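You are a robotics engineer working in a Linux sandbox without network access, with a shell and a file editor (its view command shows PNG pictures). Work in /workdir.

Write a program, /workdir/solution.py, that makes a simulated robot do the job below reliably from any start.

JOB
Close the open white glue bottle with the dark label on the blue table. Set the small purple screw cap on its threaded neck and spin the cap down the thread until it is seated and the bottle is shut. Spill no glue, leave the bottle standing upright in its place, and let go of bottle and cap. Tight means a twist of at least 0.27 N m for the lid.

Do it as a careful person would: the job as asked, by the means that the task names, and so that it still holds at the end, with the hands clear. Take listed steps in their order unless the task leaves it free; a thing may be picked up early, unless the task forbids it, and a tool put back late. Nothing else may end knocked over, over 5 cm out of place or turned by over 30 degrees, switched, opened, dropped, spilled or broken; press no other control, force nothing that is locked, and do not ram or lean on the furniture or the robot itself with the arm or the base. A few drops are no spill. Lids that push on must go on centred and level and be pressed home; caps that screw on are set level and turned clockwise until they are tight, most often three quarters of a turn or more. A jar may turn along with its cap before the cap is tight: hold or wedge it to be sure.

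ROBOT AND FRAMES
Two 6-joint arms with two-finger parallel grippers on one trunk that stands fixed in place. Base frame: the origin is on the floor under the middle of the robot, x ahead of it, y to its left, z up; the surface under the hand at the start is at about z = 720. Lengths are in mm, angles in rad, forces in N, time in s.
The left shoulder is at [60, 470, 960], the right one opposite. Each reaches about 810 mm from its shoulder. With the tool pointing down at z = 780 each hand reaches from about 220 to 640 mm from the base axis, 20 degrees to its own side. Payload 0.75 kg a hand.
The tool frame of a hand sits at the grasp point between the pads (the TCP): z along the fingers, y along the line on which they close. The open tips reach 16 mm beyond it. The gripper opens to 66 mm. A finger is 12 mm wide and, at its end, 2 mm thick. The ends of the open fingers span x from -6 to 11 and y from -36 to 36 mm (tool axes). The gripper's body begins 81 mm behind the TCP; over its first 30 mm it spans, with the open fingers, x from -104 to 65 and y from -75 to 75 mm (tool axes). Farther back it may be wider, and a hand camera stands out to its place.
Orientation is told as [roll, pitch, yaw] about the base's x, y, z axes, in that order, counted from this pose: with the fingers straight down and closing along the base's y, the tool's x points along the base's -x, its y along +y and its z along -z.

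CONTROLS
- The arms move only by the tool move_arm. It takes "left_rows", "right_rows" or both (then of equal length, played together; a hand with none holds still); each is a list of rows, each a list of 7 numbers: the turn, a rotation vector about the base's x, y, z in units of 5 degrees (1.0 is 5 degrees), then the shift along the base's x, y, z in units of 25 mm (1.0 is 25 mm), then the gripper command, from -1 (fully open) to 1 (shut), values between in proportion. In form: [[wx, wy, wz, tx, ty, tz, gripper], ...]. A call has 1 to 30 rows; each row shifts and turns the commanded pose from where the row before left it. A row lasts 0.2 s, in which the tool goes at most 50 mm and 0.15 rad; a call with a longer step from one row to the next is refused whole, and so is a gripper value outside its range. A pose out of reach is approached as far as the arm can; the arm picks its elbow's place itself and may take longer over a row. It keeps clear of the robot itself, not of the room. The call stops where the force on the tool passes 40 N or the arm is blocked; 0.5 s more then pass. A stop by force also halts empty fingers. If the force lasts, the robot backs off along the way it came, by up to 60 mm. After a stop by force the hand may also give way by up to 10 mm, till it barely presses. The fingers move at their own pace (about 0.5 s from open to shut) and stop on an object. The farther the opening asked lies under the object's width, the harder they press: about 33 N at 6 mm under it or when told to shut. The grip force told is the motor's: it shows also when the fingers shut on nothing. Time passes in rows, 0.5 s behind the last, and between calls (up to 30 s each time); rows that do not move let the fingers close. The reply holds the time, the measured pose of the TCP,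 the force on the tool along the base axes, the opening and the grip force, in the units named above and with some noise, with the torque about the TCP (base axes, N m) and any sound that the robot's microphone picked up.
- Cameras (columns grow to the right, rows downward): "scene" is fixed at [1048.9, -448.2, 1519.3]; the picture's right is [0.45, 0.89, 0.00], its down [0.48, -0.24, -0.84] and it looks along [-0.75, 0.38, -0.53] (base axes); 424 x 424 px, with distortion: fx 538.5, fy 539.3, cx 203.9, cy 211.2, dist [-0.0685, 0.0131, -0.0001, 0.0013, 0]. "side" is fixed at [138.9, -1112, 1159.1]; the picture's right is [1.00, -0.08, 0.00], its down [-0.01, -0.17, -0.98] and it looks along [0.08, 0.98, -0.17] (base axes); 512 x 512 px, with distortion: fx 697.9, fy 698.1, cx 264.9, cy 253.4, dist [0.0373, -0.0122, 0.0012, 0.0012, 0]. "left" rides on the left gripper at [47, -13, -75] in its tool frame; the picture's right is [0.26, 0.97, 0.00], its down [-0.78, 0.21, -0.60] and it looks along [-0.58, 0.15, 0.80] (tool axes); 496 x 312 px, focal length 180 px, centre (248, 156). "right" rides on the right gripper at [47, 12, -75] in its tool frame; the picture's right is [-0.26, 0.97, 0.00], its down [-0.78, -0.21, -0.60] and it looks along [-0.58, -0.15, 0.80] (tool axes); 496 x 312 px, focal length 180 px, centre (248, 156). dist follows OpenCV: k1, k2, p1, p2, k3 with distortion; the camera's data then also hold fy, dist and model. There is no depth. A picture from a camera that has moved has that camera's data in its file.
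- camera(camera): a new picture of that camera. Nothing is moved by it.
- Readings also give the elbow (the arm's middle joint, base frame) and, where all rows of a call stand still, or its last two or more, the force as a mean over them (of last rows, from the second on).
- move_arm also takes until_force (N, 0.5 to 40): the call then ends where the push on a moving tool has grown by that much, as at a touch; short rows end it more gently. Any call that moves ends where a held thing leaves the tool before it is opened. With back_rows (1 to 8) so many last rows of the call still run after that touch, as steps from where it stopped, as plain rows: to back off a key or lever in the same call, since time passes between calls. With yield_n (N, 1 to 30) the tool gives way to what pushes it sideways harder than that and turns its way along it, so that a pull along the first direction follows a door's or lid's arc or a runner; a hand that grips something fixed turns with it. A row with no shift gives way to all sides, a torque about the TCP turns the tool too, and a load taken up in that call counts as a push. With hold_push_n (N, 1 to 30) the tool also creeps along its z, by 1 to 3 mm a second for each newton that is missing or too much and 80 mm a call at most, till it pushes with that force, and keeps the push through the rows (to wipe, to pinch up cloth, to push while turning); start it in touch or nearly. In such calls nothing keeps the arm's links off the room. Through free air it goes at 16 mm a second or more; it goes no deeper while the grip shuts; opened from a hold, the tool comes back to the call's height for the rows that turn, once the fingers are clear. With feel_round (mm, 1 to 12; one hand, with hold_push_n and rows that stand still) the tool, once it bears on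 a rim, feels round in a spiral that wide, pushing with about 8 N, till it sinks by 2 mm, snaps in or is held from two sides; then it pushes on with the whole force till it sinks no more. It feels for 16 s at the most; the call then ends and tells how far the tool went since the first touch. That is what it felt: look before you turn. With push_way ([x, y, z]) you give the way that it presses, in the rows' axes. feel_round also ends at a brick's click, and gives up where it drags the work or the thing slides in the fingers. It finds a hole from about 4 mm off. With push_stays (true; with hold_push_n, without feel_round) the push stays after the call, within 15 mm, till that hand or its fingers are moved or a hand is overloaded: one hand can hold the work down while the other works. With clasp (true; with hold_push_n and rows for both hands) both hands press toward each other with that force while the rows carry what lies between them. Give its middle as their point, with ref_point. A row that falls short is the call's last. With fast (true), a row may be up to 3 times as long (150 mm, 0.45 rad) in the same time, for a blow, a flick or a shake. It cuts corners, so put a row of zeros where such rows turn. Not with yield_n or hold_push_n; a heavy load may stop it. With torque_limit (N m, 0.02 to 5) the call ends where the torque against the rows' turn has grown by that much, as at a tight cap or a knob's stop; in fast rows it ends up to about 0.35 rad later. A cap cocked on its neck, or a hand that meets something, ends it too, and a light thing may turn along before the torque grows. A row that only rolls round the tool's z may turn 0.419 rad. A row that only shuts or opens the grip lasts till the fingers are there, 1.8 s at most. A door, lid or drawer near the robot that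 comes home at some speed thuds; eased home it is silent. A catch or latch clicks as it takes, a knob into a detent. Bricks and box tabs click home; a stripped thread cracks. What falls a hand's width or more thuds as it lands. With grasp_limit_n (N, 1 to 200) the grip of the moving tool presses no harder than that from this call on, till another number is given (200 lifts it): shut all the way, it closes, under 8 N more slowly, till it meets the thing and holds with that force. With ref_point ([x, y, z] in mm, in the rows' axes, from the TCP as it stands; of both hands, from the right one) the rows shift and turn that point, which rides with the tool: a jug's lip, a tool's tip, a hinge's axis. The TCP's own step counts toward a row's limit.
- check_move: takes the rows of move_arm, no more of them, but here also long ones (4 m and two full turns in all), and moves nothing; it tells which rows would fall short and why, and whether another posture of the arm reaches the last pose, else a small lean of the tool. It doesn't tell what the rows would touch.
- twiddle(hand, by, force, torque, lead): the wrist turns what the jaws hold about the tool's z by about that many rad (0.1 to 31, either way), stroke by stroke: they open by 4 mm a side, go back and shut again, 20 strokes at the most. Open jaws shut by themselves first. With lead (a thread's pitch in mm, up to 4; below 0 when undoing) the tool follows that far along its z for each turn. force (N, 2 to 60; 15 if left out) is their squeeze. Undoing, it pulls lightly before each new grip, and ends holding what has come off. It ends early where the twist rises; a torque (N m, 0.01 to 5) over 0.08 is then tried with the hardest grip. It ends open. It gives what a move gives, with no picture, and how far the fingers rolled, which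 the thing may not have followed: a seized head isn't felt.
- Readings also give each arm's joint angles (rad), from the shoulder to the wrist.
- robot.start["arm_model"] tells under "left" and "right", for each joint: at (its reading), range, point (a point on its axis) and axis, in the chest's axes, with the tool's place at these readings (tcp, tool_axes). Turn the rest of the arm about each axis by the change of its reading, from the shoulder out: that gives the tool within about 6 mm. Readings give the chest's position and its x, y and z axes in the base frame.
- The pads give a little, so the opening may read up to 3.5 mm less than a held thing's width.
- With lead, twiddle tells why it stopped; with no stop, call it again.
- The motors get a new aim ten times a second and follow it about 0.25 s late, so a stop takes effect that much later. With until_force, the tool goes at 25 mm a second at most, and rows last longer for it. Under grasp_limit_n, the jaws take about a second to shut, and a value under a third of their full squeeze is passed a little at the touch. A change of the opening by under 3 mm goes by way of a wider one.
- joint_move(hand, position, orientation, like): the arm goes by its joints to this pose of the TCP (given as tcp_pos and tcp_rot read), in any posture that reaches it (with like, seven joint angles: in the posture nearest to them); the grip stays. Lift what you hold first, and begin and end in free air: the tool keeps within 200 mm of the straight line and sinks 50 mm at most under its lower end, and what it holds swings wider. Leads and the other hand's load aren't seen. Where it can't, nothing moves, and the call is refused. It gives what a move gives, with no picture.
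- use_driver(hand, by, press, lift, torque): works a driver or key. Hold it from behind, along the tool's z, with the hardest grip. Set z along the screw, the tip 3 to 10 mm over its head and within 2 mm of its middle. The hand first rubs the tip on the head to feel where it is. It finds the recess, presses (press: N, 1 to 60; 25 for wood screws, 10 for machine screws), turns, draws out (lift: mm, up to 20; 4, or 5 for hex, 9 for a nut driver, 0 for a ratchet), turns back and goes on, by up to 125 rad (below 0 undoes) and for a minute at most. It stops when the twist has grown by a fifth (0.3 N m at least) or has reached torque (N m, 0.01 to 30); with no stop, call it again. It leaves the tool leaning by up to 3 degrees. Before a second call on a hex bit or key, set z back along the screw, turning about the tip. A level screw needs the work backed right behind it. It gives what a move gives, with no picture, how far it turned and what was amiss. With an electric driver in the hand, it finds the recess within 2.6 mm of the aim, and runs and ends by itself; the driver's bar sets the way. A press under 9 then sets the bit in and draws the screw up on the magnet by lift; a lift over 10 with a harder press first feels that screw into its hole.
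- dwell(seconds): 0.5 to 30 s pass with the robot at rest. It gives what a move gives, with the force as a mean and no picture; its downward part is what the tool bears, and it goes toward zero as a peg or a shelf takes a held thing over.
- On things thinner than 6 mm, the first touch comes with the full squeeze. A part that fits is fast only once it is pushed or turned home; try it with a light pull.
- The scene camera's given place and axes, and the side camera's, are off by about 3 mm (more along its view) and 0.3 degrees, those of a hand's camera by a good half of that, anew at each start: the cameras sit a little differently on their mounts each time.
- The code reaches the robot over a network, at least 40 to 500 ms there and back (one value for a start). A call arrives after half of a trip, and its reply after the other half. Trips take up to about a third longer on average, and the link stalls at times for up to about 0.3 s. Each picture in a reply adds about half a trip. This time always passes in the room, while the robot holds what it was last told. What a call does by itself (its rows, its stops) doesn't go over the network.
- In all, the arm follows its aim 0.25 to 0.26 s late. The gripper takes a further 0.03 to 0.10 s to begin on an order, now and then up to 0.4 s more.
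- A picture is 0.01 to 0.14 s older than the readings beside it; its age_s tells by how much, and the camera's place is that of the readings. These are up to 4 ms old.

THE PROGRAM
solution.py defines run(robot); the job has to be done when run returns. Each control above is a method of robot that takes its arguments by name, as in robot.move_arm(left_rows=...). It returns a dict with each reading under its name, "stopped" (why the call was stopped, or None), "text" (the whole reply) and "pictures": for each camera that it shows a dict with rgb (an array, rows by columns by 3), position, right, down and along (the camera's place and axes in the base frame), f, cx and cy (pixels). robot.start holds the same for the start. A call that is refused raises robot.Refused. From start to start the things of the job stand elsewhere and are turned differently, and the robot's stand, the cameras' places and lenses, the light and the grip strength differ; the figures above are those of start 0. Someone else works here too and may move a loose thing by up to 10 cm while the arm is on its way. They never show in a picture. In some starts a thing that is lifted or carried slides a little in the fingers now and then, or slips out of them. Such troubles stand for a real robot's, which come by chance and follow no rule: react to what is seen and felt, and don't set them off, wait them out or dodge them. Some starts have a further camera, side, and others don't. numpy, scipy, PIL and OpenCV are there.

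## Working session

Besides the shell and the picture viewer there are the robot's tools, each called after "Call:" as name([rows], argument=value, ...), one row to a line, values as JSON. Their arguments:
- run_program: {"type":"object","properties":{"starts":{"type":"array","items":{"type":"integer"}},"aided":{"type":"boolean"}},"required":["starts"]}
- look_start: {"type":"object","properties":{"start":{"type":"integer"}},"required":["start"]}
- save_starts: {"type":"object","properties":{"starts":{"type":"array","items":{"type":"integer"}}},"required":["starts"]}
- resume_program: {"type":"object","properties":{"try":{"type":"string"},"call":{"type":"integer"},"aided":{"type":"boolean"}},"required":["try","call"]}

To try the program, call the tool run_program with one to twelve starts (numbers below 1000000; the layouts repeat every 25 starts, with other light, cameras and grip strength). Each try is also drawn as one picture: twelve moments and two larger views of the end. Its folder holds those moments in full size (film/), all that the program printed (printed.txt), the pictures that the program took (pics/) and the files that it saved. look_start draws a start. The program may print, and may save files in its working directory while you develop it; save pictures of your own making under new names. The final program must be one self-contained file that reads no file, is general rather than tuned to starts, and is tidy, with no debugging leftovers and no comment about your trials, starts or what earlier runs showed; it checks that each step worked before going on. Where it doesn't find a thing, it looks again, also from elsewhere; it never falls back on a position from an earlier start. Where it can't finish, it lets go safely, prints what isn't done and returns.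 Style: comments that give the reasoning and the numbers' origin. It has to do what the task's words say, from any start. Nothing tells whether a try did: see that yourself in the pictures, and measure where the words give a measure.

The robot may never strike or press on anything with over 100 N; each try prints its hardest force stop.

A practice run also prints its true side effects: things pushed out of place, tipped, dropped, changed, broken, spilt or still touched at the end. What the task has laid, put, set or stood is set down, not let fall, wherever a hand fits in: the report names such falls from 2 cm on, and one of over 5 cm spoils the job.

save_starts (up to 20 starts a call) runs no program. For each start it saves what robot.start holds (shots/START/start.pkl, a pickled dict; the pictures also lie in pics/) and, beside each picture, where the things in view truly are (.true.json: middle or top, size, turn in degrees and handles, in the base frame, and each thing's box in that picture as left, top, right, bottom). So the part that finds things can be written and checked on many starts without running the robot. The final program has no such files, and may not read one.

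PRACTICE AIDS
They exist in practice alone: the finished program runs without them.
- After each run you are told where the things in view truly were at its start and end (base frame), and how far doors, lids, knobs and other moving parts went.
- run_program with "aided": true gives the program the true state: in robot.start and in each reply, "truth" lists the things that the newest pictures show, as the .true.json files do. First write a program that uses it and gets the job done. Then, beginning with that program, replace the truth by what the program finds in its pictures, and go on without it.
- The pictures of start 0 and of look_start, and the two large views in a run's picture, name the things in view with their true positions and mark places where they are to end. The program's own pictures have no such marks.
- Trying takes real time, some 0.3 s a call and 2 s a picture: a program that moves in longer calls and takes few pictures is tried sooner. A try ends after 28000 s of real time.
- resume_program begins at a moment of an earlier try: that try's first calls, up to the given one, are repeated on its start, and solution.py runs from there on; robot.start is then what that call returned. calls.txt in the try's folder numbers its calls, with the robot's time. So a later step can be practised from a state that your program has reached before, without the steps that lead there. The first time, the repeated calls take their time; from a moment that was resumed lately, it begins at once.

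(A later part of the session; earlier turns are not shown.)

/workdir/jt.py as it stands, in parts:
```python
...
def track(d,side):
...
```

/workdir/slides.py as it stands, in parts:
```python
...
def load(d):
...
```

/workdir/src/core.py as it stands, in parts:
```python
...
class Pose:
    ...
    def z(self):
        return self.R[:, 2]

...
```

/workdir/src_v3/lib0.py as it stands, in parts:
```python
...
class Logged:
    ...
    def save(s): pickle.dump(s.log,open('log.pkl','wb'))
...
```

```bash
cd /workdir; sed -n '/cap gripped/,/^#240/p' runs/023_start211/out.txt | cut -c1-230; grep -a calibrated runs/023_start211/out.txt; for s in 30 34; do sed -n '/cap gripped/,/at cap/p' runs/023_start$s/out.txt | cut -c1-230; done
```

```text
#153 cap gripped [-1.3 -0.4  7. ] cap [466.  -68.  734.6] y22 t0.0 ERR [ 6.   1.  -0.4] tt0 | [464.8 -68.6 741.6] z [-0.  0.] F -11 -11 4 Tz -0.05 w 28.4 22.9 <460 -69 735 y180 t0> <318 -40 807 y-63 t1>
#156 268s in hand [ 0.5 -0.1 -0.8 -0.   0.  -0. ] cap [319.7 -32.5 940.5] y36 t0.4 ERR [ 4.7 -0.5 -0.5] tt1
#156 268s body [0.7] bottle [322.5 -41.1 806.5] y-62 t0.4 ERR [ 4.5 -0.1 -0.5] y1 tt1
#156 268s mouth [0.6] bottle [322.6 -41.1 806.5] y-62 t0.4 ERR [ 4.6 -0.1 -0.5] y1 tt1
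#159 above [ 1.7  0.7 18.6] | [323.7 -41.8 917.7] z [0.4 0.5] F 2 4 6 Tz -0.01 w 28.4 23.4 <319 -41 912 y-166 t1> <318 -41 807 y-63 t1>
#160 enter [ 1.7  2.7 13.7] | [323.6 -39.8 912.9] z [0.6 0.7] F 5 7 13 Tz -0.03 w 28.4 23.5 <320 -38 907 y-167 t4> <318 -41 807 y-63 t0>
   #161 STOPPED move_arm stopped in row 5 (right hand): it sank and bears again, or is held from two sides; the commanded pose is now the measured one
   #161 move_arm {'the right tool went since the first touch': [3.1, 1.6, -8.9], 'stopped in row 5 (right hand)': 'it sank and bears again, or is held from two sides; the commanded pose is now the measured one'}
#161 felt 177.59 | [326.5 -38.2 903.7] z [0.6 1.2] F 2 3 3 Tz -0.08 w 28.2 22.7 <324 -35 898 y-173 t19> <319 -40 807 y-63 t2>
#162 on 177.95 | [328.9 -36.9 904.1] z [1.1 1.4] F -9 -16 2 Tz -0.09 w 28.2 22.9 <326 -34 899 y-173 t19> <321 -39 807 y-62 t2>
#165 309s in hand [ 0.8 -0.3 -2.5  0.   0.  -0. ] cap [325.3 -34.  953.7] y36 t1.5 ERR [ 3.3 -3.   1.7] tt19
#165 309s body [0.7] bottle [326.  -39.  806.5] y-60 t0.4 ERR [ 5.   0.  -0.5] y2 tt2
#165 309s mouth [0.6] bottle [326.2 -38.8 806.5] y-60 t0.4 ERR [ 5.2  0.2 -0.5] y2 tt2
#168 above [ 0.1  3.4 22. ] | [325.9 -35.8 918.7] z [0.1 0.9] F 3 4 6 Tz 0.01 w 28.2 22.6 <323 -33 913 y-173 t20> <320 -40 807 y-62 t1>
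#169 enter [ 0.7  1.4 10.9] | [326.5 -37.7 907.5] z [0.3 0.7] F 3 5 6 Tz 0.0 w 28.2 22.7 <323 -35 902 y-173 t20> <320 -40 807 y-63 t1>
#170 on 178.86 | [329.2 -36.9 902.5] z [1.2 1.3] F 1 -1 14 Tz -0.08 w 28.2 22.7 <326 -34 897 y-173 t19> <322 -39 807 y-62 t3>
#173 335s in hand [ 0.2  0.1 -0.3  0.   0.  -0. ] cap [330.  -21.1 943.2] y36 t0.4 ERR [ 3.  -3.1  2.2] tt19
#173 335s body [0.8] bottle [324.9 -39.8 806.5] y-63 t1.1 ERR [ 4.9 -0.8 -0.5] y-1 tt2
#173 335s mouth [0.7] bottle [325.  -39.1 806.5] y-63 t1.1 ERR [ 5.  -0.1 -0.5] y-1 tt2
#176 above [ 1.3  1.4 21.7] | [326.9 -35.8 918.1] z [0.3 0.6] F 4 5 6 Tz 0.0 w 28.2 23.0 <324 -33 912 y-173 t19> <320 -39 807 y-63 t2>
#177 enter [ 0.7  1.2 10.7] | [326.3 -35.9 907.2] z [0.4 0.5] F 3 4 7 Tz -0.01 w 28.2 23.0 <323 -33 902 y-173 t19> <320 -39 807 y-63 t2>
#178 on 179.04 | [330.  -35.  902.5] z [1.1 1.3] F 1 -1 17 Tz -0.06 w 28.2 22.8 <327 -32 897 y-173 t18> <322 -38 807 y-62 t3>
#181 360s in hand [ 0.2  0.3 -0.4  0.   0.  -0. ] cap [322.7 -29.6 944.2] y36 t0.4 ERR [ 2.7 -2.6  2.2] tt18
#181 360s body [0.7] bottle [326.4 -37.8 806.5] y-61 t0.3 ERR [ 5.4  1.2 -0.5] y1 tt2
#181 360s mouth [0.7] bottle [326.4 -37.4 806.5] y-61 t0.3 ERR [ 5.4  1.6 -0.5] y1 tt2
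#184 above [-0.1  1.8 19.9] | [326.6 -34.8 916. ] z [0.4 0.6] F 3 6 6 Tz -0.01 w 28.2 22.7 <324 -32 911 y-173 t18> <321 -39 807 y-63 t2>
#185 enter [ 1.6  2.3 13.7] | [328.3 -34.4 909.8] z [0.5 1.1] F 5 10 13 Tz 0.0 w 28.2 22.5 <325 -32 904 y-173 t17> <321 -39 807 y-62 t2>
   #186 STOPPED move_arm stopped in row 5 (right hand): it sank and bears again, or is held from two sides; the commanded pose is now the measured one
   #186 move_arm {'the right tool went since the first touch': [2.3, -0.1, -5.5], 'stopped in row 5 (right hand)': 'it sank and bears again, or is held from two sides; the commanded pose is now the measured one'}
#186 felt 176.50 | [329.8 -35.5 899.6] z [1.7 2. ] F 2 3 2 Tz -0.05 w 28.1 22.6 <327 -33 894 y-173 t15> <323 -38 807 y-62 t3>
#187 on 176.63 | [333.  -34.1 899.7] z [0.7 1.4] F -11 -18 6 Tz -0.09 w 28.1 22.7 <330 -31 894 y-173 t17> <324 -37 807 y-61 t4>
   #193 EVENT lid [463. -65. 740.] -> [458. -72. 735.] y 174.0 t 0 at t= 225.1
#200 437s read [ 86.4 100.   68.1  88.2] [16.7 83.4  6.4 15. ]
#200 437s read
#200 437s read [ 86.4 100.   68.1  88.2] [23.3  8.2 25.1 15.9]
#200 437s read
#200 437s read
#200 438s read
#200 438s sought [0. 0. 1.] cap [460.3 -72.9 734.7] y48 t0.0 ERR [ 2.3 -0.9 -0.3] tt0
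#204 443s see 1.10 bottle [323.1 -39.1 807. ] y-65 t0.0 ERR [ 0.1 -1.1 -0. ] y-3 tt3
#211 456s read [  0.  100.   65.7 100. ] [ 0.  87.8 13.8 24. ]
#211 456s see cap [460.3 -73.  734.5] y18 t0.0 ERR [ 2.3 -1.  -0.5] tt0
#216 466s see cap [460.9 -73.2 734.3] y24 t0.0 ERR [ 2.9 -1.2 -0.7] tt0
#221 473s see cap [463.7 -70.7 734.7] y54 t0.0 ERR [ 5.7  1.3 -0.3] tt0
#225 cap gripped [ 1.4 -0.3  9.3] cap [464.9 -70.9 734.8] y54 t0.0 ERR [ 5.9  1.1 -0.2] tt0 | [465.6 -69.8 744.1] z [0.2 0.3] F -19 -19 5 Tz -0.05 w 28.2 23.5 <459 -72 735 y174 t0> <324 -40 807 y-61 t3>
#228 499s in hand [ 0.4 -0.2 -0.7 -0.  -0.   0. ] cap [325.4 -34.1 937.9] y68 t0.5 ERR [ 4.4 -1.1 -0.1] tt0
#228 499s body [0.7] bottle [330.6 -39.6 806.5] y-64 t0.5 ERR [ 6.6  0.4 -0.5] y-3 tt3
#228 499s mouth [0.5] bottle [331.  -39.6 806.5] y-64 t0.5 ERR [ 7.   0.4 -0.5] y-3 tt3
#231 above [ 0.7  0.  20.9] | [332.7 -38.8 922.5] z [0.4 0.7] F -1 -3 3 Tz -0.01 w 28.2 23.2 <327 -40 914 y-172 t0> <324 -40 807 y-61 t3>
#232 enter [ 2.3  2.7 15.5] | [334.2 -36.2 917.1] z [0.8 1.4] F 6 10 16 Tz -0.02 w 28.2 22.9 <329 -37 909 y-172 t1> <324 -40 807 y-61 t3>
   #233 STOPPED move_arm stopped in row 5 (right hand): it sank and bears again, or is held from two sides; the commanded pose is now the measured one
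   #233 move_arm {'the right tool went since the first touch': [0.5, -2.6, -22.7], 'stopped in row 5 (right hand)': 'it sank and bears again, or is held from two sides; the commanded pose is now the measured one'}
#233 felt 165.44 | [334.8 -38.6 894.1] z [0.2 1.6] F 2 3 1 Tz -0.01 w 28.2 23.0 <330 -39 886 y-173 t7> <325 -40 807 y-61 t3>
#233 on 165.44 | [334.8 -38.6 894.1] z [0.2 1.6] F 2 3 1 Tz -0.01 w 28.2 23.0 <330 -39 886 y-173 t7> <325 -40 807 y-61 t3>
#241 wound cap [334.  -41.3 884.5] y1 t0.0 ERR [ 5.  -1.3 -0.5] tt3 | [335.1 -38.6 934.9] z [0.2 0.3] F 3 5 6 Tz 0.03 w 52.2 0.1 <329 -40 885 y-173 t3> <325 -40 807 y-61 t3>
#243 wound cap [332.8 -41.7 884.5] y-5 t0.0 ERR [ 3.8 -1.7 -0.5] tt3 | [334.2 -40.2 901.8] z [0.2 0.4] F 3 4 6 Tz 0.04 w 52.2 0.1 <329 -40 885 y-173 t3> <325 -40 807 y-61 t3>
#245 at cap [-1.1 -1.  -0. ] | [333.9 -40.6 888.5] z [0.2 0.5] F 3 5 6 Tz -0.03 w 52.2 0.1 <329 -40 885 y-173 t3> <325 -40 807 y-61 t3>
#249 turn 0.42 | [332.8 -40.6 884.5] z [0.1 0.1] F 3 5 12 Tz 0.06 w 28.2 23.0 <330 -40 885 y164 t3> <326 -40 807 y-61 t3>
#249 573s twist 0.00
#250 turn 0.84 | [333.  -39.9 884.1] z [0.2 0.4] F -0 0 9 Tz 0.12 w 28.2 23.1 <330 -40 885 y140 t3> <326 -40 807 y-61 t3>
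#250 576s twist 0.03
#251 turn 1.26 | [332.6 -39.8 883.7] z [0.1 0.4] F -2 -3 9 Tz 0.08 w 28.2 23.2 <329 -40 884 y117 t3> <325 -40 807 y-61 t3>
#251 579s twist 0.00
#252 turn 1.68 | [332.2 -39.7 883.4] z [-0.   0.4] F 0 -0 10 Tz 0.05 w 28.2 23.0 <329 -40 884 y92 t3> <325 -40 807 y-61 t3>
#252 583s twist -0.02
#253 turn 2.10 | [332.5 -39.5 882.8] z [0.1 0.7] F 1 3 9 Tz 0.04 w 28.2 23.2 <329 -40 884 y68 t3> <325 -40 807 y-61 t3>
#253 586s twist -0.02
#254 turn 2.52 | [333.  -39.4 882.5] z [0.3 0.8] F 3 4 10 Tz 0.04 w 28.2 23.3 <329 -40 884 y44 t3> <325 -40 807 y-61 t3>
#254 590s twist -0.02
#255 turn 2.94 | [333.5 -39.7 882.3] z [0.5 0.6] F -5 -8 3 Tz 0.09 w 28.2 23.0 <329 -40 883 y20 t3> <325 -40 807 y-61 t3>
#255 594s twist 0.03
#256 turn 3.36 | [333.8 -40.2 881.9] z [0.7 0.5] F 1 0 8 Tz 0.05 w 28.2 23.3 <328 -40 883 y-4 t3> <325 -40 807 y-61 t3>
#256 597s twist -0.01
#257 turn 3.78 | [334.1 -40.8 881.4] z [0.6 0.4] F 5 8 11 Tz 0.07 w 28.2 23.5 <329 -40 883 y-27 t3> <325 -40 807 y-61 t3>
#257 601s twist 0.01
#258 turn 3.92 | [334.  -40.9 881.2] z [0.6 0.4] F 6 9 12 Tz 0.08 w 28.2 23.6 <328 -40 883 y-36 t3> <325 -40 807 y-61 t3>
#258 603s twist 0.02
#259 turn 4.06 | [334. -41. 881.] z [0.6 0.3] F 6 9 11 Tz 0.09 w 28.2 23.4 <328 -40 883 y-43 t3> <325 -39 807 y-61 t3>
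#259 606s twist 0.03
#260 turn 4.20 | [333.5 -41.  880.8] z [0.6 0.4] F 2 2 10 Tz 0.12 w 28.2 23.5 <328 -40 883 y-52 t3> <325 -39 807 y-61 t3>
#260 608s twist 0.06
#261 turn 4.34 | [333.4 -41.  880.7] z [0.5 0.3] F -1 -1 8 Tz 0.21 w 28.2 22.8 <328 -40 882 y-59 t3> <325 -39 807 y-61 t3>
#261 610s twist 0.15
#262 turn 4.48 | [333.1 -41.  880.5] z [0.6 0.3] F 6 9 11 Tz 0.28 w 28.2 23.1 <328 -40 882 y-66 t3> <325 -39 807 y-61 t3>
#264 617s twist 0.20
#265 turn 4.62 | [332.6 -40.7 880.3] z [0.5 0.4] F 1 -1 8 Tz 0.43 w 28.2 22.8 <328 -39 882 y-73 t2> <325 -39 807 y-63 t2>
#267 624s twist 0.34
#268 turn 4.76 | [331.6 -40.2 880.1] z [0.5 0.2] F -3 -5 6 Tz 0.46 w 28.2 23.5 <327 -39 882 y-78 t2> <325 -39 807 y-63 t2>
#270 631s twist 0.38
#271 turn 4.90 | [331.5 -40.2 879.9] z [0.4 0.2] F -4 -7 6 Tz 0.42 w 28.6 24.1 <327 -39 882 y-79 t2> <325 -39 807 y-64 t2>
#273 638s twist 0.34
#274 turn 5.04 | [331.5 -40.3 879.6] z [0.3 0.3] F 1 2 8 Tz 0.31 w 28.6 23.8 <327 -39 882 y-79 t2> <325 -39 807 y-64 t2>
#276 646s twist 0.25
#277 turn 5.18 | [331.4 -40.  879.6] z [0.2 0.4] F -3 -4 7 Tz 0.39 w 28.1 23.1 <327 -39 882 y-79 t2> <325 -39 807 y-64 t2>
#279 653s twist 0.34
#280 turn 5.32 | [330.7 -39.1 879.4] z [0.3 0.3] F -8 -13 3 Tz 0.55 w 28.2 22.7 <327 -39 882 y-81 t2> <324 -39 807 y-64 t2>
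#282 661s twist 0.47
#291 681s see 1.17 bottle [325.5 -39.5 807.1] y-66 t0.0 ERR [ 0.5 -0.5  0.1] y-2 tt2
#293 lifted | [330.2 -47.  818.2] z [ 27.9 -49.5] F 5 -9 -17 Tz -0.1 w 39.1 23.0 <328 -39 892 y-81 t3> <325 -39 817 y-63 t3>
#298 leg 1.49 3.40 bottle [419.9 -13.2 813.2] y-38 t2.6 ERR [ 2.9 -1.2  0.2] y-0 tt3 | [424.5 -18.8 813.1] z [ 46.2 -32.9] F -7 12 6 Tz 0.03 w 39.1 22.8 <421 -11 888 y-55 t3> <417 -12 813 y-38 t3>
#303 leg 1.32 3.64 bottle [512.1   8.3 815.7] y-13 t2.7 ERR [ 2.1 -0.7  0.7] y0 tt3 | [518.5   4.9 815.8] z [ 55.8 -10.2] F -11 16 6 Tz -0.2 w 39.1 23.2 <513 11 890 y-30 t3> <510 9 815 y-13 t3>
#305 set down bottle [510.6   4.5 806.5] y-16 t0.0 ERR [-0.4 -3.5 -0.5] y-3 tt2 | [519.5   3.9 807.8] z [ 55.9 -10.2] F -9 14 10 Tz -0.21 w 39.1 22.7 <512 10 882 y-30 t2> <511 8 807 y-13 t2>
#308 let go | [519.7   3.9 807.7] z [ 55.9 -10.3] F -4 4 4 Tz 0.05 w 63.2 0.0 <509 5 882 y-30 t0> <509 5 806 y-13 t0>
#312 728s see 1.45 bottle [511.4   4.9 806.6] y-13 t0.0 ERR [ 2.4 -0.1  0.6] y-0 tt0
#313 732s by top right bottle [550.1 -24.6 806.5] y-10 t0.0 ERR [ 41.1 -29.6   0.5] y3 tt0
#320 746s see 1.92 bottle [511.4   5.1 806.7] y-15 t0.0 ERR [2.4 0.1 0.7] y-2 tt0
#321 step 44.85 | [509.1   2.7 930.7] z [20.3 19.2] F -19 -22 -3 Tz 0.0 w 66.0 0.1 <509 5 882 y-30 t0> <509 5 806 y-13 t0>
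#325 751s see 1.80 bottle [511.4   5.  806.7] y-14 t0.0 ERR [2.4 0.  0.7] y-1 tt0
#326 step 32.73 | [510.4   4.3 918.7] z [21. 20.] F 5 5 7 Tz -0.03 w 66.0 0.2 <509 5 882 y-30 t0> <509 5 806 y-13 t0>
#330 757s see 1.79 bottle [511.4   5.2 806.6] y-15 t0.0 ERR [2.4 0.2 0.6] y-2 tt0
#331 step 10.48 | [510.5   4.7 896.4] z [21.2 20. ] F 5 5 6 Tz 0.0 w 66.0 0.2 <509 5 882 y-30 t0> <509 5 806 y-13 t0>
#335 761s see 1.80 bottle [511.4   5.3 806.7] y-14 t0.0 ERR [2.4 0.3 0.7] y-1 tt0
#336 step 6.55 | [509.1   4.7 879.9] z [20.2 19.4] F -18 -20 -0 Tz -0.02 w 66.0 0.0 <509 5 882 y-30 t0> <509 5 806 y-13 t0>
#344 777s see 1.76 bottle [511.9   5.5 807.5] y-14 t0.0 ERR [ 1.9  0.5 -0.5] y-1 tt0
#344 gripped | [513.1   4.9 889.1] z [21.1 19.8] F 3 2 1 Tz 0.03 w 28.2 23.5 <509 5 883 y-30 t0> <510 5 808 y-13 t0>
#346 lifted | [512.7   6.  897.3] z [20.9 19.6] F -22 -23 -4 Tz 0.0 w 28.2 23.4 <509 6 890 y-30 t0> <509 6 815 y-13 t0>
#351 leg 1.66 0.42 bottle [546.8 -27.4 816.1] y-10 t0.5 ERR [1.8 0.6 0.1] y-1 tt0 | [549.2 -27.  898.4] z [19.1 20.8] F -24 -20 -5 Tz -0.01 w 28.2 23.6 <545 -27 891 y-26 t0> <545 -28 816 y-9 t0>
#353 set down bottle [550.1 -24.6 806.5] y-10 t0.0 ERR [ 2.1  1.4 -0.5] y-1 tt1 | [551.1 -26.2 888.7] z [20.  21.4] F 26 24 -2 Tz -0.01 w 28.2 23.5 <547 -26 882 y-26 t1> <548 -26 807 y-9 t1>
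#356 let go | [551.  -26.3 888.8] z [20.2 21.5] F 10 9 2 Tz 0.01 w 52.4 0.0 <549 -25 882 y-27 t0> <549 -25 806 y-9 t0>
#360 805s see 1.57 bottle [550.5 -24.8 806.6] y-10 t0.0 ERR [1.5 0.2 0.6] y-1 tt0
#366 814s sought bottle [550.5 -24.9 806.5] y-10 t0.0 ERR [1.5 0.1 0.5] y-1 tt0
#370 818s sought [-0.  0.  1.] cap [550.7 -26.2 883.2] y-30 t0.0 ERR [ 1.7 -1.2  1.2] tt0
The bottle is shut and stands in its place.
#22 33s calibrated 12 [792.2 271.1 470.7 484.9 217.3 521.4 416.9 528.8 498.7 358.8 530.9 366.2] [-0.9 -0.1  0.1  2.3 -0.4  1.5  1.2  0.1 -0.2  0.1 -0.8  0.9] [-0.5 -0.4  0.2  2.2 -2.7 -0.6 -3.  -1.3 -0.6  2.   1.7 -0.2]
#121 cap gripped [ 0.4 -0.2  6.3] cap [ 413.5 -122.5  735.7] y-58 t0.0 ERR [ 2.5 -2.5  0.7] tt0 | [ 413.6 -122.1  742. ] z [0.4 0.1] F -6 -6 6 Tz -0.04 w 28.3 27.2 <411 -120 735 y180 t0> <315 -2 807 y89 t0>
#124 227s in hand [-0.6 -0.3  0.7  0.  -0.   0. ] cap [319.4   7.8 940.1] y-40 t0.3 ERR [ 2.4  0.8 -1.9] tt0
#124 227s body [0.7] bottle [316.7  -3.5 806.5] y90 t0.3 ERR [ 1.7 -0.5 -0.5] y1 tt0
#124 227s mouth [0.7] bottle [316.6  -3.6 806.5] y90 t0.3 ERR [ 1.6 -0.6 -0.5] y1 tt0
#127 above [-0.5  1.3 16.8] | [315.4  -2.  916.8] z [0.3 0.4] F 3 5 6 Tz 0.04 w 28.3 27.5 <313 -2 912 y-163 t0> <315 -3 807 y89 t0>
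#128 enter [ 1.4  2.7 12.6] | [317.2  -0.7 912.6] z [0.9 1. ] F 8 18 17 Tz -0.06 w 28.3 27.5 <315 0 908 y-164 t0> <316 -3 806 y89 t0>
   #129 STOPPED move_arm stopped in row 5 (right hand): it sank and bears again, or is held from two sides; the commanded pose is now the measured one
   #129 move_arm {'the right tool went since the first touch': [-0.7, -2.4, -23.2], 'stopped in row 5 (right hand)': 'it sank and bears again, or is held from two sides; the commanded pose is now the measured one'}
#129 felt 162.86 | [316.5  -3.1 889.9] z [1.2 0.7] F 0 -1 -1 Tz -0.01 w 28.2 27.2 <314 -3 885 y-164 t1> <315 -3 807 y89 t1>
#129 on 162.86 | [316.5  -3.1 889.9] z [1.2 0.7] F 0 -1 -1 Tz -0.01 w 28.2 27.2 <314 -3 885 y-164 t1> <315 -3 807 y89 t1>
#137 wound cap [316.   -2.8 884.5] y4 t0.0 ERR [ 1.  -0.8 -0.5] tt1 | [318.   -1.4 937.2] z [0.4 0.3] F 10 18 4 Tz 0.01 w 52.2 0.0 <315 -2 885 y-164 t1> <315 -3 807 y89 t1>
#139 wound cap [316.6  -2.8 884.5] y-6 t0.0 ERR [ 1.6 -0.8 -0.5] tt1 | [316.6  -3.  899.5] z [-0.1 -0.1] F 3 3 7 Tz 0.03 w 52.2 0.0 <315 -2 885 y-164 t1> <315 -3 807 y89 t1>
#141 at cap [ 0.1  0.2 -0.4] | [316.5  -3.1 888.9] z [0.1 0.1] F 1 3 5 Tz -0.02 w 52.2 0.0 <315 -2 885 y-164 t1> <315 -3 807 y89 t1>
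#71 cap gripped [0.9 0.2 6. ] cap [466.  -66.8 735.5] y-25 t0.0 ERR [5.  2.2 0.5] tt0 | [466.5 -67.3 741.5] z [-8.7 13.3] F -3 -4 4 Tz 0.02 w 28.0 32.0 <461 -69 735 y179 t0> <364 -67 807 y-88 t0>
#74 160s in hand [-0.2  0.   0.1 -0.   0.   0. ] cap [362.7 -58.3 946.3] y-17 t0.5 ERR [5.7 0.7 0.3] tt1
#74 160s body [0.8] bottle [368.3 -66.  806.5] y-89 t0.6 ERR [4.3 1.  0.5] y-1 tt0
#74 160s mouth [0.7] bottle [368.4 -66.1 806.5] y-89 t0.6 ERR [4.4 0.9 0.5] y-1 tt0
#77 above [ 1.7  0.7 18.1] | [371.5 -66.4 917.1] z [-10.2  12.2] F 2 2 6 Tz 0.08 w 28.0 32.2 <366 -67 911 y-173 t1> <364 -67 806 y-88 t0>
#78 enter [ 2.5  2.  15.5] | [372.3 -65.1 914.5] z [-10.   12.6] F 10 6 17 Tz 0.08 w 28.0 32.2 <366 -66 908 y-173 t1> <364 -67 807 y-88 t0>
   #79 STOPPED move_arm stopped in row 5 (right hand): it sank and bears again, or is held from two sides; the commanded pose is now the measured one
   #79 move_arm {'the right tool went since the first touch': [-3.2, -0.6, -23.5], 'stopped in row 5 (right hand)': 'it sank and bears again, or is held from two sides; the commanded pose is now the measured one'}
#79 felt 164.96 | [369.  -65.8 891. ] z [-9.9 12.3] F 2 2 3 Tz -0.04 w 28.0 31.8 <363 -66 885 y-173 t1> <364 -66 807 y-88 t0>
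#79 on 164.96 | [369.  -65.8 891. ] z [-9.9 12.3] F 2 2 3 Tz -0.04 w 28.0 31.8 <363 -66 885 y-173 t1> <364 -66 807 y-88 t0>
#87 wound cap [368.7 -65.6 884.5] y6 t0.0 ERR [ 5.7  0.4 -0.5] tt0 | [369.8 -64.9 930.8] z [-0.1 -0.2] F 4 6 5 Tz -0.01 w 52.0 0.0 <363 -66 885 y-173 t0> <364 -67 807 y-88 t0>
#89 wound cap [368.4 -65.8 884.5] y2 t0.0 ERR [ 5.4  1.2 -0.5] tt0 | [369.7 -64.5 902.6] z [0.2 0.2] F 3 4 6 Tz -0.01 w 52.0 0.1 <363 -67 885 y-173 t0> <364 -67 807 y-88 t0>
#91 at cap [-0.4 -0.6 -1.1] | [368.9 -65.1 889.6] z [0.2 0.3] F 3 4 6 Tz -0.02 w 52.0 0.1 <364 -67 885 y-173 t0> <364 -67 807 y-88 t0>
```

```bash
cd /workdir; cat > an19.py <<'E'
import pickle,glob,sys,numpy as np
for d in sorted(sum([glob.glob(f'runs/{g}*') for g in sys.argv[1:]],[])):
    try: L=pickle.load(open(d+'/log.pkl','rb')); L[0][2]
    except Exception: continue
    T={}; ang=None; tot=0; o=[]; F=0; idle=[]
    for n,k,r in L:
        T.update({t['name']:t for t in r.get('truth',[])})
        if 't' not in r or 'lid' not in T or 'glue bottle' not in T: continue
        l,b=T['lid'],T['glue bottle']
        if r.get('heard'): o.append(r['heard'])
        if l['centre'][2]-b['centre'][2]>80 or l['centre'][2]<870: ang=None; continue
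        a=l['yaw']-b['yaw']
        if ang is not None: tot-=(a-ang+180)%360-180
        ang=a
        if r['right_finger_force']>10 and r['left_finger_force']>10 and n!='camera':
            F=r['right_finger_force']
            if tot>235: o.append(('%d:'%tot if n!='dwell' else '')+'%d'%(100*r['right_torque'][2]))
            elif tot>10: idle.append(r['right_torque'][2])
    if o: print(d[5:],'F%.0f idle %.0f'%(F,100*np.median(idle or [0])),'end',tot,'|',' '.join(o)[:230])
E
python3 an19.py 00 010 011 012 013 023
```

```text
008_start22 F33 idle 10 end 270.0 | 270:-61 270:-4 270:-51 270:2 271:56 270:77 270:68 270:47 270:48 270:57 270:62 270:60 270:32 270:65 270:56 271:46 271:56 271:28 270:28 270:30
011_start10 F22 idle 7 end 303.0 | 236:7 243:8 250:11 257:10 263:11 270:11 277:10 284:9 291:16 297:31 31 26 28 303:39 43 40 36
013_start0 F24 idle 6 end 263.0 | 238:2 246:12 254:36 41 40 262:46 39 41 262:44 36 40 262:31 23 23 263:53 50 51
013_start1 F24 idle 2 end 258.0 | 237:10 245:22 253:37 37 38 258:46 44 39
013_start2 F23 idle 5 end 259.0 | 238:6 246:15 254:36 35 37 259:43 42 42
013_start3 F24 idle 4 end 261.0 | 238:4 246:13 255:31 31 30 261:45 40 39 261:36 32 33 261:50 48 48
013_start4 F23 idle 8 end 262.0 | 236:3 244:20 252:30 33 26 257:36 34 33 258:39 41 43 262:54 49 48
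013_start5 F20 idle 5 end 262.0 | 239:11 247:16 255:34 30 35 259:36 32 35 259:35 37 32 263:52 48 48
023_start110 F23 idle 7 end 269.0 | 241:8 248:17 256:36 32 35 260:47 38 37 262:42 44 40 262:35 32 35 262:20 263:22 264:40 37 35 270:60 54 54 270:16
023_start211 F24 idle 7 end 266.0 | 239:12 246:21 253:28 26 25 258:43 43 34 263:46 43 44 263:42 42 37 263:31 31 31 263:39 41 39 265:55 50 55 265:16
023_start25 F23 idle 10 end 259.0 | 239:9 247:19 254:41 38 41 259:52 47 51 259:20
023_start26 F26 idle 5 end 262.0 | 242:11 249:21 257:39 38 35 262:49 48 41 262:19
023_start27 F23 idle 7 end 262.0 | 240:9 248:24 255:42 36 38 262:51 51 50 262:15
023_start28 F24 idle 7 end 261.0 | 240:13 247:23 255:28 24 22 261:56 54 53 261:19
023_start29 F24 idle 11 end 265.0 | 240:9 248:25 255:36 34 33 260:51 43 48 265:54 53 48 265:17
023_start30 F24 idle 5 end 277.0 | 242:10 250:9 258:15 266:26 28 27 273:42 40 40 278:56 53 54 277:14
023_start31 F25 idle 5 end 261.0 | 241:6 248:21 255:44 41 37 261:50 52 47 261:18
023_start32 F24 idle 3 end 261.0 | 239:8 247:15 255:35 36 28 261:55 50 50 261:20
023_start33 F25 idle 7 end 262.0 | 239:9 247:22 254:36 34 33 261:61 51 51 261:18
023_start34 F25 idle 7 end 262.0 | 241:10 248:26 23 19 256:36 36 38 262:50 50 45 262:22
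```

```bash
cd /workdir; for d in runs/01[346]* runs/02*; do grep -a -m1 -A1 " above " $d/out.txt | cut -c1-75 | tr '\n' ' ' | sed "s|^|${d##*/} |"; echo; done | grep above; cat jt.py; python3 jt.py 023_start211 right 154 160;  python3 jt.py 023_start30 right 122 128;  python3 jt.py 023_start34 right 72 78
```

```text
013_start0 #85 above [ 0.8  1.2 17.7] | [318.2 -26.8 914.4] z [ 0.2 -0.1] F 9 14 -1 Tz #86 enter [ 2.   2.3 17.2] | [319.4 -25.8 913.9] z [0.7 0.7] F 7 12 18 Tz 0 
013_start1 #68 above [-0.3 -0.2 17.4] | [320.  -41.  915.7] z [0.3 0.2] F 0 2 5 Tz -0. #69 enter [-0.7  0.5  8.5] | [319.6 -40.4 906.9] z [0.  0.4] F 2 2 6 Tz -0. 
013_start2 #97 above [-0.9  0.2 18.1] | [319.4 -40.1 914.8] z [0.4 0.2] F 3 4 7 Tz 0.0 #98 enter [ 0.7  2.1 14. ] | [320.9 -38.3 910.8] z [0.5 0.5] F 5 8 17 Tz -0 
013_start3 #97 above [ 0.7  0.5 17.8] | [283.2 -20.2 917.5] z [0.2 0.5] F 0 3 5 Tz 0.0 #98 enter [0.5 0.4 9.1] | [283.  -20.3 908.7] z [0.1 0.4] F 1 3 5 Tz 0.04 w 
013_start4 #100 above [-1.3  0.5 17.4] | [326.8 -39.2 915. ] z [0.3 0.6] F 3 3 6 Tz -0 #101 enter [-0.5  1.1 13.2] | [327.6 -38.5 910.8] z [0.6 0.8] F -6 -8 6 Tz  
013_start5 #92 above [ 0.4  0.2 19. ] | [316.   -0.8 919.7] z [0.6 0.3] F 2 3 6 Tz -0. #93 enter [-0.6 -0.   6.8] | [315.   -1.1 907.6] z [0.6 0.3] F 3 4 5 Tz 0.0 
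014_start11 #99 above [ 0.6  1.8 17.7] | [321.8 -40.6 915. ] z [0.8 0.5] F 3 5 6 Tz -0. #100 enter [ 1.4  2.3 14. ] | [322.6 -40.2 911.4] z [0.9 1.1] F 7 15 16 Tz  
014_start12 #94 above [ 0.3 -0.  16.5] | [331.9 -17.9 915.6] z [-0.3 -0.3] F 7 15 -1 Tz #95 enter [ 0.5 -0.3 10.4] | [332.1 -18.2 909.5] z [-0.  -0.2] F 2 3 6 Tz - 
014_start14 #70 above [ 0.5  0.3 19.5] | [278.9 -23.6 919.3] z [0.3 0.1] F 1 3 6 Tz -0. #71 enter [ 0.7 -0.3  9.4] | [279.1 -24.2 909.2] z [0.3 0.1] F 2 3 6 Tz -0. 
014_start15 #99 above [-0.4  0.7 18.6] | [319.6 -40.3 917.7] z [0.1 0.1] F 2 3 5 Tz -0. #100 enter [1.1 0.3 8.2] | [321.1 -40.7 907.3] z [-0.   0.1] F 1 2 5 Tz 0.0 
014_start16 #96 above [ 0.4  0.3 17.2] | [240.3  -2.8 917.3] z [0.  0.1] F -0 -3 3 Tz - #97 enter [0.4 0.1 9.8] | [240.3  -3.  909.9] z [0.  0.1] F 0 4 5 Tz -0.03  
014_start17 #95 above [ 0.3 -0.5 17.4] | [321.6 -42.9 917. ] z [10.8 12. ] F 2 4 6 Tz - #96 enter [ 0.7  0.  10. ] | [322.  -42.4 909.6] z [10.8 12.1] F 2 2 6 Tz - 
014_start18 #66 above [ 0.8 -0.1 17.8] | [282.9 -18.4 916.6] z [0.2 0.1] F 9 22 0 Tz -0 #67 enter [ 0.7 -0.5  8.7] | [282.9 -18.7 907.5] z [0.2 0.3] F -0 0 5 Tz -0 
014_start6 #99 above [-0.8 -0.6 16.6] | [277.8 -16.7 915.8] z [0.4 0.2] F 3 3 5 Tz 0.0 #100 enter [0.1 1.2 9. ] | [278.6 -14.8 908.1] z [0.5 0.3] F 1 3 5 Tz -0.01 
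014_start7 #66 above [-0.1 -0.4 17.2] | [265.1 -20.2 914.7] z [-0.3 16.2] F -2 -1 5 Tz #67 enter [ 0.7  0.5 10.4] | [265.9 -19.2 908. ] z [-0.3 16.3] F 1 3 6 Tz 0 
014_start8 #94 above [ 0.3 -0.6 17.3] | [324.6 -42.3 915.9] z [0.5 0.1] F 1 3 6 Tz -0. #95 enter [ 0.5 -0.   9.1] | [324.8 -41.8 907.7] z [0.4 0. ] F 1 2 6 Tz -0. 
014_start9 #58 above [-0.1 -0.2 17.2] | [371.7 -67.6 916.1] z [-8.7 13.2] F -9 -9 1 Tz #59 enter [ 0.8  0.8 10.1] | [372.7 -66.6 908.9] z [-8.6 13.6] F 4 3 7 Tz 0 
016_start13 #151 above [-0.5  1.4 18.9] | [275.2 -19.8 924.7] z [0.1 1.1] F 2 4 6 Tz -0 #152 enter [ 1.3  2.4 12.9] | [276.9 -18.8 918.7] z [0.4 1.6] F 6 13 16 Tz  
016_start14 #113 above [-0.2 -0.2 18. ] | [277.5 -26.  917.6] z [0.  0.2] F 2 4 6 Tz 0. #114 enter [ 0.2 -0.3  6.6] | [277.9 -26.1 906.2] z [-0.   0.2] F 0 5 7 Tz  
022_start19 #286 above [ 0.6  0.1 17.5] | [277.8 -23.1 918.7] z [0.2 0.5] F 1 4 5 Tz -0 #287 enter [0.9 0.7 7.1] | [278.1 -22.5 908.3] z [0.1 0.4] F 2 3 6 Tz -0.03 
022_start20 #122 above [ 0.3  0.3 18.8] | [288.8   2.1 924.8] z [0.1 0.5] F 12 24 2 Tz  #131 226s read [60.9 55.   0.   0. ] [62.6 54.5  0.   0. ] 
022_start21 #242 above [ 1.1  0.8 18.5] | [283.9 -23.4 918.1] z [0.  0.3] F 2 3 6 Tz -0    FAULT dropenter 
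022_start22 #182 above [ 1.  -0.4 17. ] | [243.3  -4.3 915.8] z [-15.4   3.2] F -2 -4 5 #183 enter [0.1 1.3 8.9] | [242.4  -2.6 907.8] z [-15.2   3.6] F 2 4 7 Tz - 
022_start23 #159 above [ 0.8 -0.2 18.4] | [315.9 -26.3 917.8] z [-3.9 23.3] F 0 2 6 Tz  #160 enter [ 3.   2.1 13. ] | [318.1 -24.1 912.4] z [-3.4 23.8] F 6 4 16 Tz 
022_start24 #153 above [-0.4 -0.3 14.4] | [317.6  -0.5 913.1] z [-0.4 -0.1] F -11 -23 - #154 enter [-0.2  0.   5.9] | [317.8  -0.3 904.7] z [-0.3  0.4] F 13 24 1 T 
023_start110 #116 above [-0.2 -0.9 15.3] | [320.6 -39.5 917. ] z [0.  0.7] F 1 1 5 Tz 0. #117 enter [1.4 0.1 5.7] | [322.2 -38.5 907.4] z [0.3 0.8] F 1 1 5 Tz -0.05 
023_start211 #159 above [ 1.7  0.7 18.6] | [323.7 -41.8 917.7] z [0.4 0.5] F 2 4 6 Tz -0 #160 enter [ 1.7  2.7 13.7] | [323.6 -39.8 912.9] z [0.6 0.7] F 5 7 13 Tz - 
023_start25 #128 above [ 0.5  0.1 15.6] | [326.7 -24.6 916.7] z [0.5 0.5] F 5 5 5 Tz 0. #129 enter [0.4 0.6 7.5] | [326.6 -24.1 908.6] z [0.5 0.7] F 2 3 6 Tz 0.04  
023_start26 #116 above [-0.   0.1 17.2] | [319.7 -42.3 915.8] z [-0.1 -0.1] F 1 2 5 Tz  #117 enter [ 0.4 -0.3  6.4] | [320.2 -42.7 905.1] z [-0.4  0. ] F 1 2 6 Tz  
023_start27 #159 above [-0.3  0.  17.4] | [322.2 -41.  916.6] z [ 0.3 -0. ] F 5 9 -5 Tz #160 enter [0.3 0.9 7.8] | [322.8 -40.2 907. ] z [0.3 0.3] F 3 5 5 Tz 0.06  
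023_start28 #161 above [ 0.5 -0.3 17.2] | [285.2 -20.9 921.9] z [0.6 0.7] F 1 3 6 Tz 0. #162 enter [0.6 0.3 5. ] | [285.3 -20.4 909.7] z [0.5 0.7] F 0 3 6 Tz 0.06  
023_start29 #166 above [ 0.4  0.4 18.4] | [326.5 -38.  919.2] z [-0.1  0.3] F 2 4 6 Tz  #167 enter [-0.3 -0.   7.2] | [325.8 -38.4 908. ] z [0.  0.4] F 3 4 5 Tz -0 
023_start30 #127 above [-0.5  1.3 16.8] | [315.4  -2.  916.8] z [0.3 0.4] F 3 5 6 Tz 0. #128 enter [ 1.4  2.7 12.6] | [317.2  -0.7 912.6] z [0.9 1. ] F 8 18 17 Tz  
023_start31 #155 above [ 0.2 -0.4 18.3] | [283.3 -22.8 919. ] z [ 0.1 -0.1] F 3 3 6 Tz  #156 enter [-0.4  0.3  6.9] | [282.6 -22.1 907.6] z [ 0.1 -0. ] F 2 4 6 Tz  
023_start32 #111 above [ 0.8  1.1 17.2] | [267.  -20.5 915.2] z [-1.7  7.9] F 10 17 -2  #112 enter [-1.   0.3  7.8] | [265.1 -21.3 905.8] z [-1.6  7.9] F 3 2 6 Tz  
023_start33 #164 above [ 0.6 -0.2 18.4] | [320.  -40.4 917.9] z [0.  0.5] F -6 -13 1 Tz #165 enter [1.1 0.6 7.2] | [320.5 -39.5 906.7] z [0.  0.5] F 2 2 6 Tz 0.0 w 
023_start34 #77 above [ 1.7  0.7 18.1] | [371.5 -66.4 917.1] z [-10.2  12.2] F 2 2 6 Tz #78 enter [ 2.5  2.  15.5] | [372.3 -65.1 914.5] z [-10.   12.6] F 10 6 17  
from slides import *
np.set_printoptions(precision=1,suppress=True,linewidth=220)
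def track(d,side):
    L,link,arms=load(d); arm=arms[side]; link.last=L[0][2]; cmd=arm.read_pose(); out=[]
    for i,(n,k,r) in enumerate(L):
        if 't' not in r or n=='camera': continue
        link.last=r; rows=k.get(side+'_rows',[]); path=[]
        q=arm.joints()
        if n=='joint_move' and k['hand']==side: cmd=Pose(k['position'],Rotation.from_euler('xyz',k['orientation']).as_matrix()@tool_axes(0,90*DEG))
        for row in rows:
            cmd=cmd.plus(np.r_[np.array(row[3:6])*25,np.array(row[:3])*5*DEG]); path.append(cmd)
        if rows and (r['stopped'] or 'hold_push_n' in k): cmd=arm.read_pose()
        aim=min(arm.invert(cmd),key=lambda a:length(a-q))
        P=arm.chain(q)[0]; J=np.array([arm.chain(q+e)[0].minus(P)/1e-5 for e in 1e-5*np.eye(6)]); J[:,:3]/=1000
        tau=-J@np.r_[r[side+'_contact_force'],r[side+'_torque']]
        out.append(dict(i=i,n=n,k=k,t=r['t'],q=q,aim=aim,tau=tau,P=P,rows=len(rows),own=bool(rows) or k.get('hand')==side,w=r[side+'_gripper_width'],r=r))
    return out,arm
if __name__=='__main__':
    out,arm=track('runs/'+sys.argv[1],sys.argv[2]); out=[o for o in out if int(sys.argv[3])<=o['i']<=int(sys.argv[4])]
    f=lambda v,fm='%6.1f':''.join(fm%x for x in v)
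    for p,o in zip(out[:1]+out,out):
        print('#%3d %s%2d %5.1f'%(o['i'],o['n'][0],o['rows'],o['t']),'dq',f((o['q']-p['q'])[[0,1,2,4]]*1000,'%7.1f'),' lead',f((o['aim']-o['q'])[[0,1,2,4]]*1000),' tau',f(o['tau'][[0,1,2,4]],'%6.2f'),'z %.1f'%o['P'].p[2],o['k'].get('grasp_limit_n',''))
#154 m17 151.4 dq     0.0    0.0    0.0    0.0  lead   -0.5 -45.3 -21.5   5.4  tau  -0.04 -4.11 -2.37  0.14 z 962.5 
#155 m 9 153.9 dq   249.1 -120.0  270.3 -157.6  lead   -2.2 -37.9 -14.4   9.3  tau   0.40  0.36  4.64  3.85 z 944.5 
#157 m 4 155.9 dq   -12.4   -4.7   83.1  -74.7  lead   -3.2 -43.4  -2.0  -0.7  tau  -0.45  1.04  6.34  4.62 z 922.4 
#158 m 2 157.1 dq    -3.2   -2.1   16.2  -19.2  lead   -0.1 -40.3  -7.4   4.1  tau  -0.21 -0.44  2.78  2.65 z 918.6 
#159 m 2 158.2 dq     1.7    1.5    7.6  -13.0  lead    2.6  -4.7  -7.2   5.8  tau  -0.12  2.94  2.73  0.63 z 915.6 
#160 m 5 160.0 dq     2.3    6.4    5.5  -17.1  lead    0.7   0.9   8.5  -7.9  tau   0.32  6.31  5.44  1.19 z 910.7 
#122 m17 101.0 dq     0.0    0.0    0.0    0.0  lead   -1.3 -44.2 -16.5   2.5  tau  -0.01 -3.80 -2.12  0.38 z 964.0 
#123 m10 103.7 dq   293.3  218.7 -316.7   98.0  lead    5.4  -6.6 -10.5   2.1  tau   1.00 -2.53 -5.71 -4.35 z 944.9 
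#125 m 4 105.2 dq    -4.6  -51.8  159.3 -110.7  lead   -1.1 -43.9  -5.5   1.3  tau  -0.89  1.01  5.83  4.73 z 925.1 
#126 m 3 106.3 dq     1.7    2.2   10.0  -16.2  lead    3.5  -1.2  -4.9   2.7  tau   0.18  2.79  1.97  0.18 z 921.0 
#127 m 3 107.5 dq     1.0    7.3    8.4  -10.5  lead    2.3  -3.3  -4.9   1.4  tau  -0.00  2.92  2.61  0.70 z 914.6 
#128 m 5 109.0 dq    -0.4    1.2   12.1  -25.4  lead   -2.9   1.9   6.9  -4.6  tau  -0.99  9.41  9.36  3.51 z 910.4 
# 72 m17  76.1 dq     0.0    0.0    0.0    0.0  lead    2.6 -55.5  -2.0  -3.9  tau   0.09 -4.98 -3.58 -0.62 z 966.6 
# 73 m 6  78.1 dq   144.1 -166.2  335.1 -170.7  lead    3.8 -41.0  -5.1  -0.7  tau   2.27  0.92  6.67  5.06 z 953.0 
# 75 m 4  80.0 dq   -19.9   13.5   61.9  -63.8  lead   -4.2   2.5  -6.5  -0.1  tau   0.22  2.95  2.70  0.57 z 928.1 
# 76 m 3  81.2 dq    -1.2   13.2    3.3  -10.4  lead   -3.2  -2.0  -1.9  -3.2  tau  -0.30  2.73  1.81 -0.10 z 920.6 
# 77 m 2  82.3 dq    -1.0    2.5    5.0  -12.4  lead   -1.7  -3.5   0.8  -1.5  tau   0.17  2.68  2.24  0.29 z 917.9 
# 78 m 5  84.0 dq    -0.0    1.6    6.5  -15.9  lead    4.7   6.2  14.8 -14.6  tau   1.83  8.66  7.56  1.74 z 915.3 
```

```bash
cd /workdir; cat > an20.py <<'E'
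from jt import *
R=[]
for d in sorted(glob.glob('runs/014*')+glob.glob('runs/02[23]*')):
    out,arm=track(d,'right')
    for p,o in zip(out,out[1:]):
        if o['n']=='move_arm' and o['rows']>1 and not o['r']['stopped'] and o['P'].z[2]<-.85 and (o['w']>45 or o['P'].p[2]>914):
            dq=(o['q']-p['q'])*1000; R.append(np.r_[dq,(o['aim']-o['q'])*1000,o['rows'],int(d.split('t')[-1]),(o['aim']-p['aim'])*1000])
R=np.array(R); np.save('R.npy',R)
for j in range(6):
    for lo,hi in((-1000,-60),(-60,-25),(-25,-12),(-12,-3),(3,12),(12,25),(25,60),(60,1000)):
        m=(R[:,j]>lo)&(R[:,j]<hi)
        if m.sum()>3: print(j,lo,hi,m.sum(),'lead %.1f sd %.1f'%(R[m,6+j].mean(),R[m,6+j].std()))
m=(R[:,4]<-5)&(R[:,2]>3)
print(np.corrcoef(R[m][:,6:12].T))
for s in np.unique(R[:,13]): k=m&(R[:,13]==s); print(s,R[k,10].round(),R[k,8].round())
E
python3 an20.py
```

```text
0 -1000 -60 10 lead 1.9 sd 4.0
0 -25 -12 7 lead -3.1 sd 1.8
0 -12 -3 50 lead -2.0 sd 1.9
0 3 12 49 lead 1.1 sd 1.5
0 60 1000 33 lead 3.1 sd 1.8
1 -1000 -60 105 lead -40.7 sd 12.2
1 -60 -25 47 lead -42.9 sd 8.6
1 -25 -12 14 lead -44.3 sd 6.0
1 -12 -3 11 lead -43.8 sd 5.5
1 3 12 129 lead -5.3 sd 4.7
1 12 25 64 lead -4.8 sd 4.0
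1 25 60 20 lead -7.2 sd 4.2
1 60 1000 82 lead -5.9 sd 3.9
2 -1000 -60 108 lead -13.1 sd 8.4
2 -60 -25 7 lead -12.9 sd 10.7
2 -25 -12 22 lead -10.8 sd 9.1
2 -12 -3 60 lead -11.2 sd 6.3
2 3 12 83 lead -1.7 sd 7.9
2 12 25 68 lead -2.2 sd 6.9
2 25 60 35 lead -1.4 sd 8.9
2 60 1000 134 lead 1.7 sd 8.7
3 -60 -25 4 lead -1.8 sd 1.4
3 -25 -12 7 lead 0.3 sd 3.7
3 -12 -3 100 lead 0.0 sd 2.3
3 3 12 114 lead 0.7 sd 2.7
3 12 25 11 lead -0.8 sd 6.7
3 25 60 6 lead 7.9 sd 5.5
4 -1000 -60 192 lead -4.3 sd 4.9
4 -60 -25 27 lead -3.2 sd 6.6
4 -25 -12 97 lead -2.3 sd 4.5
4 -12 -3 57 lead -2.2 sd 5.2
4 3 12 30 lead -0.1 sd 5.1
4 12 25 5 lead 0.1 sd 2.6
4 25 60 5 lead 0.2 sd 9.3
4 60 1000 118 lead 3.3 sd 5.3
5 -1000 -60 17 lead -1.0 sd 6.5
5 -60 -25 14 lead -3.0 sd 4.2
5 -25 -12 15 lead -2.1 sd 4.8
5 -12 -3 136 lead -0.9 sd 4.3
5 3 12 112 lead 1.0 sd 3.0
5 12 25 10 lead 0.5 sd 5.3
5 25 60 14 lead 2.8 sd 3.2
5 60 1000 21 lead 3.9 sd 2.0
[[ 1.  -0.1  0.  -0.4  0.   0.4]
 [-0.1  1.  -0.1  0.   0.1 -0. ]
 [ 0.  -0.1  1.  -0.1 -0.7  0.1]
 [-0.4  0.  -0.1  1.  -0.  -0.5]
 [ 0.   0.1 -0.7 -0.   1.   0. ]
 [ 0.4 -0.   0.1 -0.5  0.   1. ]]
6.0 [-10.  -3.  -9.   0.  -7.  -4.   1.   2.] [20.  2. 10. -2.  8.  6. -1. -5.]
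7.0 [ -5. -10.  -6.  -7.  -2.  -2.  -1.] [18. -1.  3.  2. -0. -3. -4.]
8.0 [ 1. -1. -3. -7. -5.  1. -1.  2. -4. -3.  1.] [ 13. -19. -16.   6.  -1.  -6.  -6. -10.  -0.   1.  -5.]
9.0 [  5.  -4.  -3.   8.   2.  -7. -11.  -4.] [-14.  -0.   1.  -9.  -5.   6.   5.   2.]
11.0 [-18.   6. -15. -13. -14. -16.  -7.  -3.   2.  10.] [ 17. -23.  15.  14.  12.  15.   9.   5. -14. -30.]
12.0 [-11.  -5.   1.   3.  -8.  -5.  -8.  -9.  -8.  -4.  -9.  -9.  -2.] [ 12. -18.   2. -15.   3.   2.   7.   2.   3.  -1.   6.   6.   3.]
13.0 [-13.  -6.  -3.  -8.  -0.  -1.   5.   0.  -6.  -5.   4.] [ 31.  -4.   2.   7.  -4.  -2. -10.  -0.   2.   2.  -2.]
14.0 [-13. -12.  -3.  -2.  -6.  -5.  -7. -11.  -3.] [27.  9. -1. -1.  2.  2.  2.  4. -1.]
15.0 [ -4.   6.   3.  -6. -16.  -4.   2.] [  1. -12.  -9.   2.  10.   1.  -3.]
16.0 [ 1.  2.  4. -1. -7.  1.  2. -3.  1.] [-6. -3. -4. -2.  3. -3. -6. -0. -2.]
17.0 [ -5.  -4.  -7. -11.  -9.  -9.   4. -12.  -7.  -4.] [23.  1.  1.  7.  2.  2. -6. 10.  4.  1.]
18.0 [ -9. -11.  -7. -10.  -6.  -6.  -1.] [ 3.  6.  0.  7.  4.  4. -1.]
19.0 [ -7.  -9.  -2.  -3.  -5.  -4.  -0.  -4.  -7.   3.  -2. -12.  -5.  -3.  -1.] [ 1.  5.  1.  1.  1. -1. -3. -1.  2. -2.  1.  8.  2.  0. -1.]
20.0 [-2. -4. -7. -8.] [ 1. -2.  9.  7.]
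21.0 [-1.  4.  0. -2. -3. -7. -8.  0.] [-7. -9.  0.  1. -0.  3.  5. -1.]
22.0 [-7. -8.  4. -1. -0. -6.  1. -4. -7.  1.  1.] [ -0.   5.  -5. -17.  -2.   5.  -4.   2.   4.  -2.  -1.]
23.0 [ -4.   0.   0.  -5.   2.  -3.   7.  -7. -10.  -7.  -4.   1.] [ 2. -3. -4.  3.  2.  1. -4.  9.  9.  2.  3. -3.]
24.0 [ 1.  2. -2.  5. -4.  5.  2.] [-18. -25.  -7. -16.  -6.  -8.  -5.]
25.0 [-1.  1.  4. -3.  1. -2. -1.  4.  2. -2. -6. -5. 12.  5.  2. -5. -0.] [ -2.  -5.  -6.  -2.  -4.  -2.  -4. -10.  -5.  -1.  -1.   1. -22. -11.  -8.   0.  -0.]
26.0 [  1.   2.  -3.  -8.  -2.  -7. -12.  -1.  -5.  -3.   9.] [ -4.  -3.  -2.  11.   3.   4.   8.  -3.   2.  -4. -12.]
27.0 [-1. -1.  2. -1. -7.  1. -2. -3.] [-19.  -6.  -4.  -5.   4.  -2.  -1.   1.]
28.0 [-8. -6. -9. -6. -3.  3. -5. -8. -4. -5.] [ 7.  0.  8.  4. -2. -6. -1.  2.  1. -2.]
29.0 [ -8.   4.   3.  -6.  -6.  -9. -13.  -5.  -3.] [-12. -10.  -8.  -1.  -4.   4.   7.  -0.   0.]
30.0 [ -5.   1.   1.   3.   1. -11.  -8.  -5.  -3.] [ -3. -21.  -5.  -5.  -5.  10.   4.   3.  -2.]
31.0 [-11. -10.  -4.  -2.  -6.  -6.  -7.  -8.  -9.   0.] [ 2.  8.  4.  2.  6.  3.  2.  4.  7. -2.]
32.0 [-4.  0. -5. -1. -3. -9.  0. -2.] [ -1. -22.  -0.   1.   3.   9.  -7.  -1.]
33.0 [ 1.  2. -4. -8.  5. -5. -4. -4. -4.  5.] [-16.  -4.   3.   3. -10.   2.   0.  -2.  -2.  -6.]
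34.0 [ -2.  -1.  -0.  -3.  -1. -15.  -6.  -8.  -7.  -1.] [-19.  -5.  -6.  -2.   1.  15.   3.   7.   4.   1.]
110.0 [ -8.  -1.   3.  -8. -11.   5.  -4.  -5.   1.] [-13. -20.  -4.   2.   4. -10.  -2.   2.  -4.]
211.0 [-7.  9. -1.  4.  6. -4. -3. -3. -2. -4. -4. -5. -3.  2.  0. -2.  2. -7. -4. -1.  2.  4. -9.  5.] [-14. -14.  -2.  -7.  -7.  11.   9.  12.  13.  12.  12.  13.  12. -25.  -8.  -6.  -8.   9.   2.  -2.   1.  -3.   3. -15.]
```

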